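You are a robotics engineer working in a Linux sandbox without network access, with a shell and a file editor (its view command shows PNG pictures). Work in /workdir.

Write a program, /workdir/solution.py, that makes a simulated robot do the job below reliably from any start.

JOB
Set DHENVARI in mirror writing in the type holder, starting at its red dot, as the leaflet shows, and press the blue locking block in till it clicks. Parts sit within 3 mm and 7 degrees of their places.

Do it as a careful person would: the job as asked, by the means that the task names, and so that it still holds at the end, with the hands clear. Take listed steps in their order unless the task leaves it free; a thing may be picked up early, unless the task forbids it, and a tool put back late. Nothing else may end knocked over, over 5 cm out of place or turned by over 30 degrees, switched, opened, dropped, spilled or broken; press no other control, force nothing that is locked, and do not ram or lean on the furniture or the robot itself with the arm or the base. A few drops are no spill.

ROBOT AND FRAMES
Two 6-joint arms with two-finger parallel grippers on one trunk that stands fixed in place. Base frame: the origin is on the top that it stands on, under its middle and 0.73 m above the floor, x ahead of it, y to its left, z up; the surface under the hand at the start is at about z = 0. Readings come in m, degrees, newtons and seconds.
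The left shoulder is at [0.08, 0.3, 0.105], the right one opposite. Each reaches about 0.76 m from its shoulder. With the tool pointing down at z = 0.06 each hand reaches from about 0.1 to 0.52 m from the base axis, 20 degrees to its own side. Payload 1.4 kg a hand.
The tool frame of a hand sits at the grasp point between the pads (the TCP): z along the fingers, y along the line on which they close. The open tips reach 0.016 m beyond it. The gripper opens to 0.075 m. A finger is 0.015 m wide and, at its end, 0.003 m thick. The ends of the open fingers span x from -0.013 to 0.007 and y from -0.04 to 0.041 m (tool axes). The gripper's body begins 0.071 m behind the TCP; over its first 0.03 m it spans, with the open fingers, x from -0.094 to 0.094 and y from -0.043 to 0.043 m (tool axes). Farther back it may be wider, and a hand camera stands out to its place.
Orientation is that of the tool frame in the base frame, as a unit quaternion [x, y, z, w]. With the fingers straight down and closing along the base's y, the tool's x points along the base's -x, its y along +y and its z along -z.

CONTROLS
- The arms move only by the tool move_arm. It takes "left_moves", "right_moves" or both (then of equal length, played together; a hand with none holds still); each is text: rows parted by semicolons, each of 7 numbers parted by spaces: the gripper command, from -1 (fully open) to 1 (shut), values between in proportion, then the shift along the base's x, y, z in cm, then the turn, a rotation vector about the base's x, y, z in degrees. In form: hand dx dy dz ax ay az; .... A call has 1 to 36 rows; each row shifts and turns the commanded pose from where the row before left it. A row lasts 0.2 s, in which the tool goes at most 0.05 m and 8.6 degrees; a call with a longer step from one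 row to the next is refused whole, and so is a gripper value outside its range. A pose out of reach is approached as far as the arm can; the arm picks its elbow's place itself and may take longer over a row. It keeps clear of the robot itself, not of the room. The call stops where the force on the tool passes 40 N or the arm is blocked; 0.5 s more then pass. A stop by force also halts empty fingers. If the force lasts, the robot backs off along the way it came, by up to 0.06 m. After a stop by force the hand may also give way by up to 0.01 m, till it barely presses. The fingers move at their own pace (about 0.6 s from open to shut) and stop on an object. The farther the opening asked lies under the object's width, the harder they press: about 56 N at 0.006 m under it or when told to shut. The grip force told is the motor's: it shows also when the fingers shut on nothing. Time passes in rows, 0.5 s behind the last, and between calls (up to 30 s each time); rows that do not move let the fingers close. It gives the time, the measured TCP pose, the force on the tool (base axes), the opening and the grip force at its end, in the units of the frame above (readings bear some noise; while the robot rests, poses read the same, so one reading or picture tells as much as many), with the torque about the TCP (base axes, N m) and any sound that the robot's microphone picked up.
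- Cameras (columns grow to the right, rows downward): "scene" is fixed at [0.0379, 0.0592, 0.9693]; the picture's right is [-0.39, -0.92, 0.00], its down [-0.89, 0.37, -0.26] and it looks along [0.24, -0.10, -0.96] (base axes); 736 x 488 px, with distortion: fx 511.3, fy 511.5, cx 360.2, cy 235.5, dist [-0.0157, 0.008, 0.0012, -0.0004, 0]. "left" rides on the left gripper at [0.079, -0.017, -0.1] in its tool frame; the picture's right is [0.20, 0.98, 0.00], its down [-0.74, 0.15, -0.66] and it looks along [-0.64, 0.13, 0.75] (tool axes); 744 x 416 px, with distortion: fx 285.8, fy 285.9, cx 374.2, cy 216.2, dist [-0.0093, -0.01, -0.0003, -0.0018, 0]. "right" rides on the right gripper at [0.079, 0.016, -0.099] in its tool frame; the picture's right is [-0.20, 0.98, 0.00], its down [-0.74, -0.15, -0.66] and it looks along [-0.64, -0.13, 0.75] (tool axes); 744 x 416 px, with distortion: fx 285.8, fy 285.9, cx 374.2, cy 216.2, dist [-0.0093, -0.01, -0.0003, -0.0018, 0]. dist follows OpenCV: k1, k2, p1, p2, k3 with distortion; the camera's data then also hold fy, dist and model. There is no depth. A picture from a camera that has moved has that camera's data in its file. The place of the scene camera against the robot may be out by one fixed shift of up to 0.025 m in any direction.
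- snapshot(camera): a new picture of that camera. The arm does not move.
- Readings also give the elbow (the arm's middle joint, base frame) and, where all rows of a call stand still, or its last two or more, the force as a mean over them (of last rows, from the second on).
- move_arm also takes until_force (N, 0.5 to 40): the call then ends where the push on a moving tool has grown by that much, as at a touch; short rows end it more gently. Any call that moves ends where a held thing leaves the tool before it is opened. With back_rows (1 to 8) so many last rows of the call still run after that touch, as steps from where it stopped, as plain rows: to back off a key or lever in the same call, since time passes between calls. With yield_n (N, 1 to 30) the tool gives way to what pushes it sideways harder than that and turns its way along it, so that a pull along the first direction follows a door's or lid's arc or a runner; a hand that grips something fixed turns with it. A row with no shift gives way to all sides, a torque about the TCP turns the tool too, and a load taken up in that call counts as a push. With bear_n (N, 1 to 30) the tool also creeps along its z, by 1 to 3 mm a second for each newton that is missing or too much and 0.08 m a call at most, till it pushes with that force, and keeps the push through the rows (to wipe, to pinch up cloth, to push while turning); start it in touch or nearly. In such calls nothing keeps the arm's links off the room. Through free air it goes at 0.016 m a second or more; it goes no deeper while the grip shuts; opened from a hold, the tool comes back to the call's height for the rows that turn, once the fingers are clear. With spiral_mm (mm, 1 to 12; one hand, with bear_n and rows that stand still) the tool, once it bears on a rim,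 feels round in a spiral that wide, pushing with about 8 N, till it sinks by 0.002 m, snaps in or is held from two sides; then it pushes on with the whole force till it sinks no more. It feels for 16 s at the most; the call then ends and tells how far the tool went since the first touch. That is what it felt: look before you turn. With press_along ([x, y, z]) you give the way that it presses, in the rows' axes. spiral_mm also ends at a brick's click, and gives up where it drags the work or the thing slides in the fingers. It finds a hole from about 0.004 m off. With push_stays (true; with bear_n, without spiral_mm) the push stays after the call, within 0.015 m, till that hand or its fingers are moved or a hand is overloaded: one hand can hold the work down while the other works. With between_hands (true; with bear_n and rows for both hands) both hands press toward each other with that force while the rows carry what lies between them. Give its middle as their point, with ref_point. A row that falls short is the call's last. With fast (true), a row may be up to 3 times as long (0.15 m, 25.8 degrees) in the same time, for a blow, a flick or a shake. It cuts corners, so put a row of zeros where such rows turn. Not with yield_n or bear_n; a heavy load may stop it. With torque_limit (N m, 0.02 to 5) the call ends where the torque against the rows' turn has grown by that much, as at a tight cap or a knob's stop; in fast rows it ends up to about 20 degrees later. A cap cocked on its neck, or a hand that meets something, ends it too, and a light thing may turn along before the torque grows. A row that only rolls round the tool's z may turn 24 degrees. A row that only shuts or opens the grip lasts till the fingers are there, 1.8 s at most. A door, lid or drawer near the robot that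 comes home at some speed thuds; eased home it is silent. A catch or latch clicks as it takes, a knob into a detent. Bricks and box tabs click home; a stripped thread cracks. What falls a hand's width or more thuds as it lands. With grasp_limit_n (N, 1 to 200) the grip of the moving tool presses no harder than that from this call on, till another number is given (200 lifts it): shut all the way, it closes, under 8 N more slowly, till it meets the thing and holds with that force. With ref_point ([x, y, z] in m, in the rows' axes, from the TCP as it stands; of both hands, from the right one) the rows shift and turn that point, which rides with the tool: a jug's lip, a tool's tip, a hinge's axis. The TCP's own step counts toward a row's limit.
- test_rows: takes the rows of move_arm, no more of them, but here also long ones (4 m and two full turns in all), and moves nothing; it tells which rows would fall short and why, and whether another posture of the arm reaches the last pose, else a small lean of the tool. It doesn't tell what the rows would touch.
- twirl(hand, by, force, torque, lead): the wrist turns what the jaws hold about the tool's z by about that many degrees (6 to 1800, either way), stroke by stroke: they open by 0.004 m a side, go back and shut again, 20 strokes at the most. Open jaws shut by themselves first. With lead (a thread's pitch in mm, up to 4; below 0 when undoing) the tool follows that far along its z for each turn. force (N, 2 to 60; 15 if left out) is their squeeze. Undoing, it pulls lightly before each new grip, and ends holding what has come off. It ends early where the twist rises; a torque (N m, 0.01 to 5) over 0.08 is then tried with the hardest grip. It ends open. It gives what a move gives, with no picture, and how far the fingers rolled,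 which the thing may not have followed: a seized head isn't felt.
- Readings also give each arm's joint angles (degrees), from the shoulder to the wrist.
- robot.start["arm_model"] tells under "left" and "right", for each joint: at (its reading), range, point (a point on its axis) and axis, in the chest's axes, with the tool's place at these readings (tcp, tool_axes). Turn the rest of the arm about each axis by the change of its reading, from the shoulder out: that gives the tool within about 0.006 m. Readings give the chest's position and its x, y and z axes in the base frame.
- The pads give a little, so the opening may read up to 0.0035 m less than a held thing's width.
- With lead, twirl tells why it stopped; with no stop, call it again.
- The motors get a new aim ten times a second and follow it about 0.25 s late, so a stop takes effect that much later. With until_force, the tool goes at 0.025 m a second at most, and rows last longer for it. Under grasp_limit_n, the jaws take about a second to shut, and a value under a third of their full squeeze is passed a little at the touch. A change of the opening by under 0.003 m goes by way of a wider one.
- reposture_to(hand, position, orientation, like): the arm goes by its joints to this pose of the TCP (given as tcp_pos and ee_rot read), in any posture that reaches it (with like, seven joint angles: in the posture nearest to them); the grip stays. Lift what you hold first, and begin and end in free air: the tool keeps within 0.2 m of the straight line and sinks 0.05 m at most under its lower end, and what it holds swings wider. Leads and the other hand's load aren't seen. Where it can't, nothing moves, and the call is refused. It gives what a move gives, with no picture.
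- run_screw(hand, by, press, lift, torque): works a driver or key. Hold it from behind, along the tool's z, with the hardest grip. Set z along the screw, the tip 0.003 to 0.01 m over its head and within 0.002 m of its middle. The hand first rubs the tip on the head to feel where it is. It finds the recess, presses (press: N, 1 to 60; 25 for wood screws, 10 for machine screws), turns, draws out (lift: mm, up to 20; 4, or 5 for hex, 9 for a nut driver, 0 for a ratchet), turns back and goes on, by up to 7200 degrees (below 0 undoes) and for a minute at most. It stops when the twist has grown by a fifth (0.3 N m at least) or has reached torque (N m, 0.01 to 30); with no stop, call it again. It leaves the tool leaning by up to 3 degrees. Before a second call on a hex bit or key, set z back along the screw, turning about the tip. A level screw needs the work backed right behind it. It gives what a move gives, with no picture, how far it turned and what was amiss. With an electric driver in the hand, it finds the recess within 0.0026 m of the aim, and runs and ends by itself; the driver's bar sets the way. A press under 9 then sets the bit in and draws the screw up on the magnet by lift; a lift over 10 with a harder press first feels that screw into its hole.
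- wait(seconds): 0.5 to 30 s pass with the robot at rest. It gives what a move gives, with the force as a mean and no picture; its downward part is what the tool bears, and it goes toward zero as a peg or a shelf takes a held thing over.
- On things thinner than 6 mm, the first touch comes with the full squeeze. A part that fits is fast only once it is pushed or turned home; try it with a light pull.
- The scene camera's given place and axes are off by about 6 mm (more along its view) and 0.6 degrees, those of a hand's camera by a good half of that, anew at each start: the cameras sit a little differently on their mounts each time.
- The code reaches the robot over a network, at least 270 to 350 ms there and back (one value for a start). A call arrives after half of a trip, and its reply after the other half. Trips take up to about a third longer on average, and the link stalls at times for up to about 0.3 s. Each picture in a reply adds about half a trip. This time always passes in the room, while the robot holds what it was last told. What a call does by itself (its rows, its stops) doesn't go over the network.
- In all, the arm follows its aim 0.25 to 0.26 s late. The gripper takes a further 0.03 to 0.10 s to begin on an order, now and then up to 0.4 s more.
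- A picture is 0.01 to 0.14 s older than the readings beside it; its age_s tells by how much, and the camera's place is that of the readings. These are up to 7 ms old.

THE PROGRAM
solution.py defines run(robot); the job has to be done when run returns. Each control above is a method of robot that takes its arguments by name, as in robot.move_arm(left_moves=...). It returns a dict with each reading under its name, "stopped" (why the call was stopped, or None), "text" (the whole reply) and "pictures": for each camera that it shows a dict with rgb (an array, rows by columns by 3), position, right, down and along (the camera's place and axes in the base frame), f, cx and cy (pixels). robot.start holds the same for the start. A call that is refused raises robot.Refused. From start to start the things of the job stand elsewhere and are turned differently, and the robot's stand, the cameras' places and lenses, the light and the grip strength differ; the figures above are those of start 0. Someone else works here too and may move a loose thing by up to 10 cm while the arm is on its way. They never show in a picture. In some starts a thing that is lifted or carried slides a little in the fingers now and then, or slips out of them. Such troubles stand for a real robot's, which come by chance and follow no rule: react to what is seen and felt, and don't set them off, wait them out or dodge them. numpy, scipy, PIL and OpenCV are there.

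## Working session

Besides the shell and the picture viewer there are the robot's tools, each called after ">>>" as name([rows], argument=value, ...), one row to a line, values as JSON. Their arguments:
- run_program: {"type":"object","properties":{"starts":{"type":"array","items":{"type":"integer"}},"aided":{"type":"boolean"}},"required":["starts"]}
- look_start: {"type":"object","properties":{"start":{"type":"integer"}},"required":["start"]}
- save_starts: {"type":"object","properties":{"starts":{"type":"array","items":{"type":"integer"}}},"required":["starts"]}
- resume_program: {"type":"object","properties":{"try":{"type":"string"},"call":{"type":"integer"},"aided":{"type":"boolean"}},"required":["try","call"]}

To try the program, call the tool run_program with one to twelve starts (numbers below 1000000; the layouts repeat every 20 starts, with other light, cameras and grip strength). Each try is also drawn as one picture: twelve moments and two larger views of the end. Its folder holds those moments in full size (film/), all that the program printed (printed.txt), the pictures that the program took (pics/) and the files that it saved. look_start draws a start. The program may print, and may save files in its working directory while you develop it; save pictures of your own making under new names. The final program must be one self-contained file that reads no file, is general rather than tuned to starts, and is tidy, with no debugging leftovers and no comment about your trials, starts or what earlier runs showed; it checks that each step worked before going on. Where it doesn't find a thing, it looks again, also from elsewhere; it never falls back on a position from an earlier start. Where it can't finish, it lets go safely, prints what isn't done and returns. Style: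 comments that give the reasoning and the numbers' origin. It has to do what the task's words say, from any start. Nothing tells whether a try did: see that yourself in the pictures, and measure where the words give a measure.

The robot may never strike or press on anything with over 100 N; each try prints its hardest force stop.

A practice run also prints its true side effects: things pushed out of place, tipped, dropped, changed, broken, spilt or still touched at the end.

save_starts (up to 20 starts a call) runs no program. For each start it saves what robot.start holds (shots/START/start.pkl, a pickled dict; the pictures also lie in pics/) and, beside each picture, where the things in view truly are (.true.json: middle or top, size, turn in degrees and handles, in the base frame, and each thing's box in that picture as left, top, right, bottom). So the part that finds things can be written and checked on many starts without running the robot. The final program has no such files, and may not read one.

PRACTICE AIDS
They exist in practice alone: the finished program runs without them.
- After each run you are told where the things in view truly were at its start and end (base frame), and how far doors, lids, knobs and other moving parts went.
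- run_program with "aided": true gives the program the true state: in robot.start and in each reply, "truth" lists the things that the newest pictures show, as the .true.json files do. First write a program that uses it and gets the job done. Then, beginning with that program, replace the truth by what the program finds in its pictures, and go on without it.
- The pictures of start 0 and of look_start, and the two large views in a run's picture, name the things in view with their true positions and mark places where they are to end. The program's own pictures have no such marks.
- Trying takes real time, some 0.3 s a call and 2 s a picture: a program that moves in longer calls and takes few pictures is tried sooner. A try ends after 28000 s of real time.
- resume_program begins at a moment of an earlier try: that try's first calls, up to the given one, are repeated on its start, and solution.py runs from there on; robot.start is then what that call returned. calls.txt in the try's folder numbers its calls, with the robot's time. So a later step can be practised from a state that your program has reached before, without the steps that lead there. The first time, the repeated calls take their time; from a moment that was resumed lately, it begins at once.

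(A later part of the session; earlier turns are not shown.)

>>> run_program(starts=[92,93,94,95,96,97,98,99,102,103,106,110])

```text
start 92: the program ran to its end; ended at 681 s after 312 calls; force stops 0; side effects: none; picture: runs/022_start92/film.png
truly, at the start (base frame, m): letter d slug middle [0.404, -0.034, 0.024], turned 85.0 degrees; letter h slug middle [0.452, 0.364, 0.024], turned 137.0 degrees; letter e slug middle [0.25, 0.231, 0.024], turned -43.0 degrees; letter n slug middle [0.237, 0.124, 0.024], turned -155.0 degrees; letter v slug middle [0.339, -0.132, 0.024], turned -108.0 degrees; letter a slug middle [0.322, 0.317, 0.024], turned -86.0 degrees; letter r slug middle [0.192, 0.113, 0.012], turned 102.0 degrees; letter i slug middle [0.406, 0.319, 0.024], turned -91.0 degrees; locking block middle [0.449, -0.06, 0.023], turned 178.0 degrees; type kit board middle [0.343, 0.105, 0.018], turned -90.0 degrees; blue t-shirt middle [0.605, -0.292, 0.044]; type holder middle [0.348, 0.105, 0.023], turned -90.0 degrees; letter o slug middle [0.368, -0.09, 0.024], turned -90.0 degrees; letter s slug middle [0.288, -0.045, 0.024], turned -96.0 degrees; leaflet middle [0.59, 0.051, 0.133], turned -91.0 degrees; orange polishing cloth middle [0.566, 0.551, 0.021]
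truly, at the end (base frame, m): letter d slug middle [0.303, 0.047, 0.036], turned -90.0 degrees; letter h slug middle [0.303, 0.062, 0.036], turned -90.0 degrees; letter e slug middle [0.303, 0.076, 0.036], turned -90.0 degrees; letter n slug middle [0.303, 0.09, 0.036], turned -90.0 degrees; letter v slug middle [0.303, 0.105, 0.036], turned -90.0 degrees; letter a slug middle [0.303, 0.12, 0.036], turned -90.0 degrees; letter r slug middle [0.303, 0.135, 0.036], turned -90.0 degrees; letter i slug middle [0.303, 0.145, 0.036], turned -90.0 degrees; locking block middle [0.303, 0.16, 0.035], turned 91.0 degrees; orange polishing cloth middle [0.566, 0.551, 0.021]; type holder middle [0.348, 0.105, 0.023], turned -90.0 degrees; type kit board middle [0.343, 0.105, 0.018], turned -90.0 degrees; blue t-shirt middle [0.605, -0.292, 0.044]; letter o slug middle [0.368, -0.09, 0.024], turned -90.0 degrees; letter s slug middle [0.288, -0.045, 0.024], turned -96.0 degrees
H: it lies otherwise than it looked
V: it does not show where it was
DHENVARI is set, and the block has clicked in.

start 93: the program ran to its end; ended at 599 s after 275 calls; force stops 0; side effects: none; picture: runs/022_start93/film.png
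truly, at the start (base frame, m): letter d slug middle [0.165, 0.109, 0.024], turned 176.0 degrees; letter h slug middle [0.228, 0.202, 0.024], turned 47.0 degrees; letter e slug middle [0.183, -0.165, 0.024], turned -60.0 degrees; letter n slug middle [0.182, -0.129, 0.024], turned -13.0 degrees; letter v slug middle [0.187, 0.041, 0.024], turned -156.0 degrees; letter a slug middle [0.339, 0.265, 0.024], turned -147.0 degrees; letter r slug middle [0.369, -0.236, 0.024], turned 82.0 degrees; letter i slug middle [0.384, 0.14, 0.024], turned 110.0 degrees; locking block middle [0.268, -0.36, 0.023], turned -168.0 degrees; letter o slug middle [0.318, -0.24, 0.024], turned -90.0 degrees; orange polishing cloth middle [0.516, 0.401, 0.021]; letter s slug middle [0.238, -0.195, 0.024], turned -96.0 degrees; blue t-shirt middle [0.555, -0.442, 0.044]; leaflet middle [0.573, 0.087, 0.133], turned -92.0 degrees; type kit board middle [0.293, -0.045, 0.018], turned -90.0 degrees; type holder middle [0.298, -0.045, 0.023], turned -90.0 degrees
truly, at the end (base frame, m): letter d slug middle [0.253, -0.102, 0.036], turned -90.0 degrees; letter h slug middle [0.253, -0.088, 0.036], turned -90.0 degrees; letter e slug middle [0.253, -0.074, 0.036], turned -90.0 degrees; letter n slug middle [0.253, -0.06, 0.036], turned 90.0 degrees; letter v slug middle [0.253, -0.045, 0.036], turned -90.0 degrees; letter a slug middle [0.253, -0.03, 0.036], turned -90.0 degrees; letter r slug middle [0.253, -0.015, 0.036], turned -90.0 degrees; letter i slug middle [0.253, -0.005, 0.036], turned 90.0 degrees; locking block middle [0.253, 0.01, 0.035], turned -90.0 degrees; letter o slug middle [0.318, -0.24, 0.024], turned -90.0 degrees; orange polishing cloth middle [0.516, 0.401, 0.021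]; letter s slug middle [0.238, -0.195, 0.024], turned -96.0 degrees; blue t-shirt middle [0.555, -0.442, 0.044]; type holder middle [0.298, -0.045, 0.023], turned -90.0 degrees; type kit board middle [0.293, -0.045, 0.018], turned -90.0 degrees
DHENVARI is set, and the block has clicked in.

start 94: the program ran to its end; ended at 633 s after 298 calls; force stops 0; side effects: none; picture: runs/022_start94/film.png
truly, at the start (base frame, m): letter d slug middle [0.352, 0.319, 0.024], turned -147.0 degrees; letter h slug middle [0.254, 0.175, 0.024], turned -103.0 degrees; letter e slug middle [0.429, -0.137, 0.024], turned -13.0 degrees; letter n slug middle [0.219, -0.174, 0.024], turned -7.0 degrees; letter v slug middle [0.399, -0.237, 0.024], turned -168.0 degrees; letter a slug middle [0.192, 0.109, 0.012], turned 180.0 degrees; letter r slug middle [0.437, -0.182, 0.024], turned -123.0 degrees; letter i slug middle [0.255, 0.286, 0.024], turned -30.0 degrees; locking block middle [0.395, -0.307, 0.023], turned 7.0 degrees; letter o slug middle [0.368, -0.19, 0.024], turned -90.0 degrees; letter s slug middle [0.288, -0.145, 0.024], turned -96.0 degrees; blue t-shirt middle [0.605, -0.392, 0.044]; orange polishing cloth middle [0.566, 0.451, 0.021]; type kit board middle [0.343, 0.005, 0.018], turned -90.0 degrees; leaflet middle [0.619, 0.065, 0.133], turned -93.0 degrees; type holder middle [0.348, 0.005, 0.023], turned -90.0 degrees
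truly, at the end (base frame, m): letter d slug middle [0.303, -0.052, 0.036], turned -90.0 degrees; letter h slug middle [0.303, -0.038, 0.036], turned 90.0 degrees; letter e slug middle [0.303, -0.024, 0.036], turned -90.0 degrees; letter n slug middle [0.303, -0.01, 0.036], turned 90.0 degrees; letter v slug middle [0.303, 0.005, 0.036], turned -90.0 degrees; letter a slug middle [0.303, 0.02, 0.036], turned -90.0 degrees; letter r slug middle [0.303, 0.035, 0.036], turned -90.0 degrees; letter i slug middle [0.303, 0.046, 0.036], turned -90.0 degrees; locking block middle [0.303, 0.06, 0.035], turned 91.0 degrees; orange polishing cloth middle [0.566, 0.451, 0.021]; letter o slug middle [0.368, -0.19, 0.024], turned -90.0 degrees; letter s slug middle [0.288, -0.145, 0.024], turned -96.0 degrees; blue t-shirt middle [0.605, -0.392, 0.044]
D: it does not show where it was
DHENVARI is set, and the block has clicked in.

start 95: the program ran to its end; ended at 827 s after 359 calls; force stops 0; side effects: none; picture: runs/022_start95/film.png
truly, at the start (base frame, m): letter d slug middle [0.307, 0.069, 0.024], turned -137.0 degrees; letter h slug middle [0.242, 0.168, 0.024], turned -17.0 degrees; letter e slug middle [0.269, 0.224, 0.024], turned -124.0 degrees; letter n slug middle [0.357, -0.364, 0.024], turned 177.0 degrees; letter v slug middle [0.227, -0.312, 0.024], turned -85.0 degrees; letter a slug middle [0.435, 0.274, 0.024], turned 161.0 degrees; letter r slug middle [0.402, -0.263, 0.024], turned 22.0 degrees; letter i slug middle [0.225, -0.004, 0.024], turned 121.0 degrees; locking block middle [0.422, -0.169, 0.023], turned -149.0 degrees; letter o slug middle [0.368, -0.24, 0.024], turned -90.0 degrees; letter s slug middle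 [0.288, -0.195, 0.024], turned -96.0 degrees; orange polishing cloth middle [0.566, 0.401, 0.021]; blue t-shirt middle [0.605, -0.442, 0.044]; type kit board middle [0.343, -0.045, 0.018], turned -90.0 degrees; type holder middle [0.348, -0.045, 0.023], turned -90.0 degrees; leaflet middle [0.608, -0.028, 0.133], turned -90.0 degrees
truly, at the end (base frame, m): letter d slug middle [0.303, -0.103, 0.036], turned -90.0 degrees; letter h slug middle [0.303, -0.088, 0.036], turned -90.0 degrees; letter e slug middle [0.303, -0.074, 0.036], turned -90.0 degrees; letter n slug middle [0.303, -0.06, 0.036], turned -90.0 degrees; letter v slug middle [0.303, -0.045, 0.036], turned -90.0 degrees; letter a slug middle [0.303, -0.03, 0.036], turned -90.0 degrees; letter r slug middle [0.303, -0.015, 0.036], turned -90.0 degrees; letter i slug middle [0.303, -0.005, 0.036], turned 90.0 degrees; locking block middle [0.303, 0.01, 0.035], turned -90.0 degrees; letter o slug middle [0.368, -0.24, 0.024], turned -90.0 degrees; letter s slug middle [0.288, -0.195, 0.024], turned -96.0 degrees; orange polishing cloth middle [0.566, 0.401, 0.021]; blue t-shirt middle [0.605, -0.442, 0.044]; type holder middle [0.348, -0.045, 0.023], turned -90.0 degrees; type kit board middle [0.343, -0.045, 0.018], turned -90.0 degrees
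A: it does not show where it was
A: it does not show where it was
R: the right arm was stopped: stopped in row 10 (right hand): the held thing left the tool; the commanded pose is now the measured one
R: the right arm was stopped: stopped in row 8 (right hand): the held thing left the tool; the commanded pose is now the measured one
DHENVARI is set, and the block has clicked in.

start 96: the program ran to its end; ended at 817 s after 352 calls; force stops 0; side effects: none; picture: runs/022_start96/film.png
truly, at the start (base frame, m): letter d slug middle [0.217, 0.161, 0.024], turned -149.0 degrees; letter h slug middle [0.435, 0.396, 0.024], turned -25.0 degrees; letter e slug middle [0.174, 0.021, 0.006], turned 83.0 degrees; letter n slug middle [0.315, -0.177, 0.024], turned 103.0 degrees; letter v slug middle [0.444, -0.033, 0.024], turned -127.0 degrees; letter a slug middle [0.391, 0.413, 0.024], turned -13.0 degrees; letter r slug middle [0.246, -0.091, 0.024], turned -67.0 degrees; letter i slug middle [0.446, 0.216, 0.024], turned 176.0 degrees; locking block middle [0.196, -0.177, 0.01], turned -79.0 degrees; type kit board middle [0.343, 0.105, 0.018], turned -90.0 degrees; blue t-shirt middle [0.605, -0.292, 0.044]; type holder middle [0.348, 0.105, 0.023], turned -90.0 degrees; letter o slug middle [0.368, -0.09, 0.024], turned -90.0 degrees; letter s slug middle [0.288, -0.045, 0.024], turned -96.0 degrees; orange polishing cloth middle [0.566, 0.551, 0.021]; leaflet middle [0.601, 0.03, 0.133], turned -93.0 degrees
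truly, at the end (base frame, m): letter d slug middle [0.303, 0.048, 0.036], turned -90.0 degrees; letter h slug middle [0.303, 0.062, 0.036], turned -90.0 degrees; letter e slug middle [0.303, 0.076, 0.036], turned -90.0 degrees; letter n slug middle [0.303, 0.09, 0.036], turned 90.0 degrees; letter v slug middle [0.303, 0.105, 0.036], turned -90.0 degrees; letter a slug middle [0.303, 0.12, 0.036], turned -90.0 degrees; letter r slug middle [0.303, 0.135, 0.036], turned -90.0 degrees; letter i slug middle [0.303, 0.145, 0.036], turned 90.0 degrees; locking block middle [0.303, 0.16, 0.035], turned 90.0 degrees; orange polishing cloth middle [0.566, 0.551, 0.021]; type holder middle [0.348, 0.105, 0.023], turned -90.0 degrees; blue t-shirt middle [0.605, -0.292, 0.044]; type kit board middle [0.343, 0.105, 0.018], turned -90.0 degrees; letter o slug middle [0.368, -0.09, 0.024], turned -90.0 degrees; letter s slug middle [0.288, -0.045, 0.024], turned -96.0 degrees
N: the right arm was stopped: stopped in row 8 (right hand): the held thing left the tool; the commanded pose is now the measured one
N: it does not show where it was
DHENVARI is set, and the block has clicked in.

start 97: the program ran to its end; ended at 892 s after 379 calls; force stops 0; side effects: none; picture: runs/022_start97/film.png
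truly, at the start (base frame, m): letter d slug middle [0.348, 0.328, 0.024], turned -112.0 degrees; letter h slug middle [0.176, 0.119, 0.008], turned -130.0 degrees; letter e slug middle [0.191, 0.202, 0.006], turned -21.0 degrees; letter n slug middle [0.258, 0.151, 0.024], turned 158.0 degrees; letter v slug middle [0.255, -0.296, 0.024], turned 0.0 degrees; letter a slug middle [0.194, 0.048, 0.012], turned 114.0 degrees; letter r slug middle [0.388, -0.274, 0.024], turned 133.0 degrees; letter i slug middle [0.305, 0.208, 0.024], turned 158.0 degrees; locking block middle [0.285, -0.295, 0.023], turned 97.0 degrees; letter o slug middle [0.368, -0.19, 0.024], turned -90.0 degrees; letter s slug middle [0.288, -0.145, 0.024], turned -96.0 degrees; blue t-shirt middle [0.605, -0.392, 0.044]; orange polishing cloth middle [0.566, 0.451, 0.021]; type kit board middle [0.343, 0.005, 0.018], turned -90.0 degrees; type holder middle [0.348, 0.005, 0.023], turned -90.0 degrees; leaflet middle [0.605, -0.019, 0.133], turned -89.0 degrees
truly, at the end (base frame, m): letter d slug middle [0.303, -0.052, 0.036], turned -90.0 degrees; letter h slug middle [0.303, -0.038, 0.036], turned -90.0 degrees; letter e slug middle [0.303, -0.024, 0.036], turned -90.0 degrees; letter n slug middle [0.303, -0.01, 0.036], turned 90.0 degrees; letter v slug middle [0.302, 0.005, 0.036], turned -90.0 degrees; letter a slug middle [0.302, 0.02, 0.036], turned -90.0 degrees; letter r slug middle [0.302, 0.035, 0.036], turned -90.0 degrees; letter i slug middle [0.303, 0.045, 0.036], turned 90.0 degrees; locking block middle [0.303, 0.06, 0.035], turned -90.0 degrees; letter o slug middle [0.368, -0.19, 0.024], turned -90.0 degrees; orange polishing cloth middle [0.566, 0.451, 0.021];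 letter s slug middle [0.288, -0.145, 0.024], turned -96.0 degrees; blue t-shirt middle [0.605, -0.392, 0.044]
E: it does not show where it was
DHENVARI is set, and the block has clicked in.

start 98: the program ran to its end; ended at 769 s after 355 calls; force stops 0; side effects: none; picture: runs/022_start98/film.png
truly, at the start (base frame, m): letter d slug middle [0.217, 0.162, 0.024], turned -42.0 degrees; letter h slug middle [0.337, 0.376, 0.024], turned -179.0 degrees; letter e slug middle [0.394, 0.362, 0.024], turned -171.0 degrees; letter n slug middle [0.22, -0.022, 0.024], turned 1.0 degrees; letter v slug middle [0.224, -0.128, 0.024], turned 61.0 degrees; letter a slug middle [0.337, 0.208, 0.024], turned 141.0 degrees; letter r slug middle [0.431, -0.251, 0.024], turned 12.0 degrees; letter i slug middle [0.258, 0.271, 0.024], turned 156.0 degrees; locking block middle [0.243, -0.191, 0.023], turned 177.0 degrees; letter o slug middle [0.368, -0.14, 0.024], turned -90.0 degrees; blue t-shirt middle [0.605, -0.342, 0.044]; letter s slug middle [0.288, -0.095, 0.024], turned -96.0 degrees; type kit board middle [0.343, 0.055, 0.018], turned -90.0 degrees; type holder middle [0.348, 0.055, 0.023], turned -90.0 degrees; orange polishing cloth middle [0.566, 0.501, 0.021]; leaflet middle [0.622, 0.1, 0.133], turned -87.0 degrees
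truly, at the end (base frame, m): letter d slug middle [0.303, -0.002, 0.036], turned -90.0 degrees; letter h slug middle [0.303, 0.012, 0.036], turned 90.0 degrees; letter e slug middle [0.303, 0.026, 0.036], turned -90.0 degrees; letter n slug middle [0.303, 0.04, 0.036], turned -90.0 degrees; letter v slug middle [0.303, 0.055, 0.036], turned -90.0 degrees; letter a slug middle [0.303, 0.07, 0.036], turned -90.0 degrees; letter r slug middle [0.303, 0.085, 0.036], turned -90.0 degrees; letter i slug middle [0.303, 0.095, 0.036], turned 90.0 degrees; locking block middle [0.303, 0.11, 0.035], turned -90.0 degrees; orange polishing cloth middle [0.566, 0.501, 0.021]; blue t-shirt middle [0.605, -0.342, 0.044]; letter o slug middle [0.368, -0.14, 0.024], turned -90.0 degrees; letter s slug middle [0.288, -0.095, 0.024], turned -96.0 degrees; type holder middle [0.348, 0.055, 0.023], turned -90.0 degrees; type kit board middle [0.343, 0.055, 0.018], turned -90.0 degrees
block: the right arm was stopped: stopped in row 8 (right hand): the held thing left the tool; the commanded pose is now the measured one
block: what was taken for a part does not show from other sides
DHENVARI is set, and the block has clicked in.

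start 99: the program ran to its end; ended at 642 s after 299 calls; force stops 0; side effects: none; picture: runs/022_start99/film.png
truly, at the start (base frame, m): letter d slug middle [0.311, 0.449, 0.024], turned 19.0 degrees; letter h slug middle [0.198, 0.144, 0.012], turned -15.0 degrees; letter e slug middle [0.447, 0.294, 0.024], turned 109.0 degrees; letter n slug middle [0.26, -0.184, 0.024], turned -96.0 degrees; letter v slug middle [0.311, 0.285, 0.024], turned -72.0 degrees; letter a slug middle [0.409, 0.402, 0.024], turned -111.0 degrees; letter r slug middle [0.366, 0.001, 0.024], turned 77.0 degrees; letter i slug middle [0.207, 0.108, 0.012], turned -4.0 degrees; locking block middle [0.338, -0.173, 0.023], turned -47.0 degrees; type kit board middle [0.343, 0.155, 0.018], turned -90.0 degrees; type holder middle [0.348, 0.155, 0.023], turned -90.0 degrees; blue t-shirt middle [0.605, -0.242, 0.044]; leaflet middle [0.597, 0.113, 0.133], turned -91.0 degrees; letter o slug middle [0.368, -0.04, 0.024], turned -90.0 degrees; letter s slug middle [0.288, 0.005, 0.024], turned -96.0 degrees; orange polishing cloth middle [0.566, 0.601, 0.021]
truly, at the end (base frame, m): letter d slug middle [0.303, 0.097, 0.036], turned -90.0 degrees; letter h slug middle [0.303, 0.112, 0.036], turned -90.0 degrees; letter e slug middle [0.303, 0.126, 0.036], turned -90.0 degrees; letter n slug middle [0.303, 0.14, 0.036], turned -90.0 degrees; letter v slug middle [0.303, 0.155, 0.036], turned -90.0 degrees; letter a slug middle [0.303, 0.17, 0.036], turned -90.0 degrees; letter r slug middle [0.303, 0.184, 0.036], turned -90.0 degrees; letter i slug middle [0.303, 0.195, 0.036], turned -90.0 degrees; locking block middle [0.303, 0.21, 0.035], turned -90.0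 degrees; type holder middle [0.348, 0.155, 0.023], turned -90.0 degrees; orange polishing cloth middle [0.566, 0.601, 0.021]; type kit board middle [0.343, 0.155, 0.018], turned -90.0 degrees; blue t-shirt middle [0.605, -0.242, 0.044]
E: it does not show where it was
DHENVARI is set, and the block has clicked in.

start 102: the program ran to its end; ended at 797 s after 347 calls; force stops 0; side effects: none; picture: runs/022_start102/film.png
truly, at the start (base frame, m): letter d slug middle [0.187, 0.341, 0.007], turned -15.0 degrees; letter h slug middle [0.379, 0.422, 0.024], turned -56.0 degrees; letter e slug middle [0.226, 0.201, 0.024], turned 92.0 degrees; letter n slug middle [0.258, -0.082, 0.024], turned 97.0 degrees; letter v slug middle [0.411, -0.169, 0.024], turned -7.0 degrees; letter a slug middle [0.244, 0.289, 0.024], turned 177.0 degrees; letter r slug middle [0.19, -0.173, 0.012], turned -12.0 degrees; letter i slug middle [0.224, -0.004, 0.024], turned -59.0 degrees; locking block middle [0.439, -0.033, 0.023], turned -86.0 degrees; type kit board middle [0.343, 0.105, 0.018], turned -90.0 degrees; blue t-shirt middle [0.605, -0.292, 0.044]; type holder middle [0.348, 0.105, 0.023], turned -90.0 degrees; letter o slug middle [0.368, -0.09, 0.024], turned -90.0 degrees; leaflet middle [0.622, 0.18, 0.133], turned -89.0 degrees; letter s slug middle [0.288, -0.045, 0.024], turned -96.0 degrees; orange polishing cloth middle [0.566, 0.551, 0.021]
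truly, at the end (base frame, m): letter d slug middle [0.303, 0.047, 0.036], turned -90.0 degrees; letter h slug middle [0.303, 0.062, 0.036], turned -90.0 degrees; letter e slug middle [0.303, 0.076, 0.036], turned -90.0 degrees; letter n slug middle [0.303, 0.09, 0.036], turned 90.0 degrees; letter v slug middle [0.303, 0.105, 0.036], turned -90.0 degrees; letter a slug middle [0.303, 0.12, 0.036], turned -90.0 degrees; letter r slug middle [0.303, 0.134, 0.036], turned -90.0 degrees; letter i slug middle [0.304, 0.145, 0.036], turned 90.0 degrees; locking block middle [0.303, 0.16, 0.035], turned -89.0 degrees; orange polishing cloth middle [0.566, 0.551, 0.021]; type holder middle [0.348, 0.104, 0.023], turned -90.0 degrees; type kit board middle [0.343, 0.105, 0.018], turned -90.0 degrees; blue t-shirt middle [0.605, -0.292, 0.044]; letter o slug middle [0.368, -0.09, 0.024], turned -90.0 degrees; letter s slug middle [0.288, -0.045, 0.024], turned -96.0 degrees; leaflet middle [0.622, 0.18, 0.133], turned -89.0 degrees
DHENVARI is set, and the block has clicked in.

start 103: the program ran to its end; ended at 750 s after 326 calls; force stops 0; side effects: none; picture: runs/022_start103/film.png
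truly, at the start (base frame, m): letter d slug middle [0.2, 0.144, 0.012], turned -49.0 degrees; letter h slug middle [0.424, 0.299, 0.024], turned 156.0 degrees; letter e slug middle [0.428, 0.254, 0.024], turned -108.0 degrees; letter n slug middle [0.192, 0.199, 0.012], turned 11.0 degrees; letter v slug middle [0.251, -0.065, 0.024], turned -102.0 degrees; letter a slug middle [0.399, 0.43, 0.024], turned -35.0 degrees; letter r slug middle [0.257, -0.229, 0.024], turned 67.0 degrees; letter i slug middle [0.408, -0.053, 0.024], turned -178.0 degrees; locking block middle [0.181, -0.091, 0.01], turned -81.0 degrees; type kit board middle [0.343, 0.105, 0.018], turned -90.0 degrees; blue t-shirt middle [0.605, -0.292, 0.044]; type holder middle [0.348, 0.105, 0.023], turned -90.0 degrees; letter o slug middle [0.368, -0.09, 0.024], turned -90.0 degrees; letter s slug middle [0.288, -0.045, 0.024], turned -96.0 degrees; leaflet middle [0.609, 0.082, 0.133], turned -91.0 degrees; orange polishing cloth middle [0.566, 0.551, 0.021]
truly, at the end (base frame, m): letter d slug middle [0.303, 0.047, 0.036], turned -90.0 degrees; letter h slug middle [0.303, 0.062, 0.036], turned 90.0 degrees; letter e slug middle [0.303, 0.076, 0.036], turned -90.0 degrees; letter n slug middle [0.303, 0.09, 0.036], turned -90.0 degrees; letter v slug middle [0.303, 0.105, 0.036], turned -90.0 degrees; letter a slug middle [0.303, 0.12, 0.036], turned -90.0 degrees; letter r slug middle [0.303, 0.135, 0.036], turned -90.0 degrees; letter i slug middle [0.303, 0.145, 0.036], turned 90.0 degrees; locking block middle [0.303, 0.16, 0.035], turned 91.0 degrees; orange polishing cloth middle [0.566, 0.551, 0.021]; type holder middle [0.348, 0.105, 0.023], turned -90.0 degrees; blue t-shirt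 middle [0.605, -0.292, 0.044]; type kit board middle [0.343, 0.105, 0.018], turned -90.0 degrees; letter o slug middle [0.368, -0.09, 0.024], turned -90.0 degrees; letter s slug middle [0.288, -0.045, 0.024], turned -96.0 degrees
R: the right arm was stopped: stopped in row 17 (right hand): the held thing left the tool; the commanded pose is now the measured one
DHENVARI is set, and the block has clicked in.

start 106: the program ran to its end; ended at 821 s after 353 calls; force stops 0; side effects: none; picture: runs/022_start106/film.png
truly, at the start (base frame, m): letter d slug middle [0.217, 0.294, 0.024], turned 34.0 degrees; letter h slug middle [0.181, 0.103, 0.01], turned 66.0 degrees; letter e slug middle [0.382, 0.318, 0.024], turned -88.0 degrees; letter n slug middle [0.42, -0.145, 0.024], turned 39.0 degrees; letter v slug middle [0.19, 0.006, 0.012], turned 37.0 degrees; letter a slug middle [0.27, 0.22, 0.024], turned 24.0 degrees; letter r slug middle [0.255, -0.276, 0.024], turned -25.0 degrees; letter i slug middle [0.179, -0.059, 0.004], turned -21.0 degrees; locking block middle [0.415, -0.318, 0.023], turned -1.0 degrees; letter o slug middle [0.368, -0.19, 0.024], turned -90.0 degrees; letter s slug middle [0.288, -0.145, 0.024], turned -96.0 degrees; blue t-shirt middle [0.605, -0.392, 0.044]; orange polishing cloth middle [0.566, 0.451, 0.021]; type kit board middle [0.343, 0.005, 0.018], turned -90.0 degrees; type holder middle [0.348, 0.005, 0.023], turned -90.0 degrees; leaflet middle [0.622, 0.03, 0.133], turned -86.0 degrees
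truly, at the end (base frame, m): letter d slug middle [0.303, -0.052, 0.036], turned -90.0 degrees; letter h slug middle [0.303, -0.038, 0.036], turned -90.0 degrees; letter e slug middle [0.303, -0.024, 0.036], turned -90.0 degrees; letter n slug middle [0.303, -0.01, 0.036], turned 90.0 degrees; letter v slug middle [0.303, 0.005, 0.036], turned -90.0 degrees; letter a slug middle [0.303, 0.02, 0.036], turned -90.0 degrees; letter r slug middle [0.303, 0.035, 0.036], turned -90.0 degrees; letter i slug middle [0.303, 0.045, 0.036], turned -90.0 degrees; locking block middle [0.303, 0.06, 0.035], turned 90.0 degrees; letter o slug middle [0.368, -0.19, 0.024], turned -90.0 degrees; orange polishing cloth middle [0.566, 0.451, 0.021]; letter s slug middle [0.288, -0.145, 0.024], turned -96.0 degrees; blue t-shirt middle [0.605, -0.392, 0.044]
E: it does not show where it was
DHENVARI is set, and the block has clicked in.

start 110: the program ran to its end; ended at 801 s after 354 calls; force stops 0; side effects: none; picture: runs/022_start110/film.png
truly, at the start (base frame, m): letter d slug middle [0.226, 0.249, 0.024], turned -50.0 degrees; letter h slug middle [0.222, 0.168, 0.024], turned -53.0 degrees; letter e slug middle [0.357, -0.149, 0.024], turned 17.0 degrees; letter n slug middle [0.351, 0.179, 0.024], turned -64.0 degrees; letter v slug middle [0.322, -0.132, 0.024], turned -153.0 degrees; letter a slug middle [0.222, 0.213, 0.024], turned -158.0 degrees; letter r slug middle [0.185, -0.201, 0.007], turned -79.0 degrees; letter i slug middle [0.387, 0.319, 0.024], turned -158.0 degrees; locking block middle [0.34, -0.271, 0.023], turned 141.0 degrees; letter o slug middle [0.368, -0.19, 0.024], turned -90.0 degrees; letter s slug middle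 [0.288, -0.145, 0.024], turned -96.0 degrees; blue t-shirt middle [0.605, -0.392, 0.044]; orange polishing cloth middle [0.566, 0.451, 0.021]; leaflet middle [0.613, 0.091, 0.133], turned -93.0 degrees; type kit board middle [0.343, 0.005, 0.018], turned -90.0 degrees; type holder middle [0.348, 0.005, 0.023], turned -90.0 degrees
truly, at the end (base frame, m): letter d slug middle [0.303, -0.052, 0.036], turned -90.0 degrees; letter h slug middle [0.303, -0.038, 0.036], turned -90.0 degrees; letter e slug middle [0.303, -0.024, 0.036], turned -90.0 degrees; letter n slug middle [0.303, -0.01, 0.036], turned -90.0 degrees; letter v slug middle [0.303, 0.005, 0.036], turned -90.0 degrees; letter a slug middle [0.303, 0.02, 0.036], turned -90.0 degrees; letter r slug middle [0.303, 0.035, 0.036], turned -90.0 degrees; letter i slug middle [0.303, 0.045, 0.036], turned 90.0 degrees; locking block middle [0.303, 0.06, 0.035], turned -90.0 degrees; orange polishing cloth middle [0.566, 0.451, 0.021]; letter o slug middle [0.368, -0.19, 0.024], turned -90.0 degrees; letter s slug middle [0.288, -0.145, 0.024], turned -96.0 degrees; blue t-shirt middle [0.605, -0.392, 0.044]
DHENVARI is set, and the block has clicked in.
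```

View /workdir/v/end021.png

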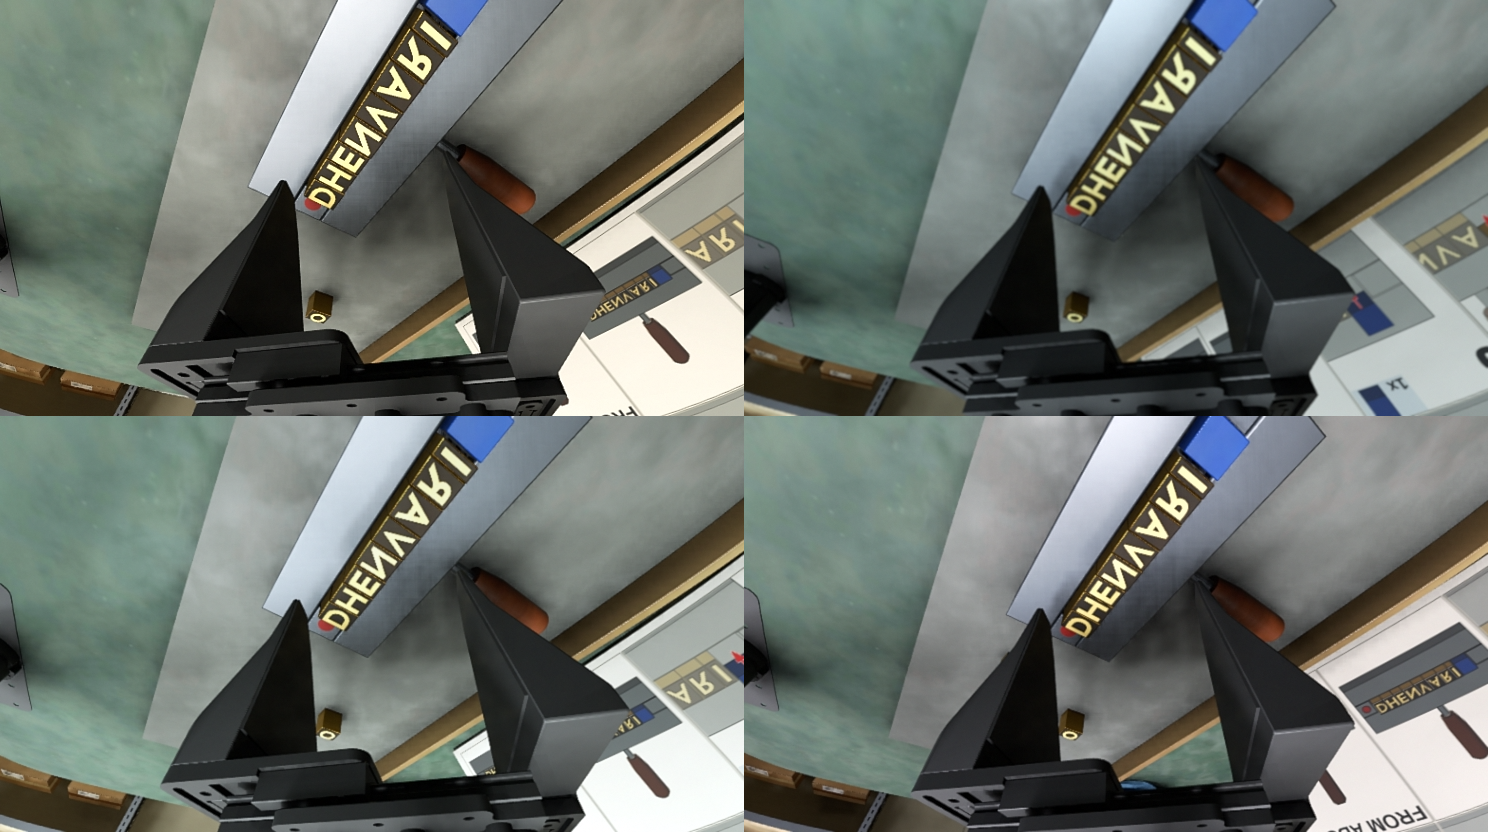

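```bash
cd /workdir; cmp solution.py /tmp/final_b.py && cmp solution.py runs/022_start110/solution.py && echo "solution.py is the version that was run"; for k in "held thing left" "does not show where" "lies otherwise" "taken for a part" "did not click" "Not done" "has clicked in"; do echo "$k: $(cat runs/02[12]_*/printed.txt | grep -c "$k") lines in $(grep -l "$k" runs/02[12]_*/printed.txt | wc -l) tries"; done; grep -n -i -E "#.*\b(trial|start [0-9]|run [0-9]|layout|earlier run|debug|todo)" solution.py; grep -n "print(" solution.py
```

```text
solution.py is the version that was run
held thing left: 8 lines in 6 tries
does not show where: 14 lines in 13 tries
lies otherwise: 1 lines in 1 tries
taken for a part: 1 lines in 1 tries
did not click: 0 lines in 0 tries
Not done: 0 lines in 0 tries
has clicked in: 24 lines in 24 tries
2030:                print(f"{kind.name}: {setback}")
2055:            print(f"Cannot go on: {error!r}")
2058:        print("Not done:", "still to be set are " + ", ".join(missing) if missing else "the last check")
2060:        print(f"{WORD} is set, and the block has clicked in.")
```

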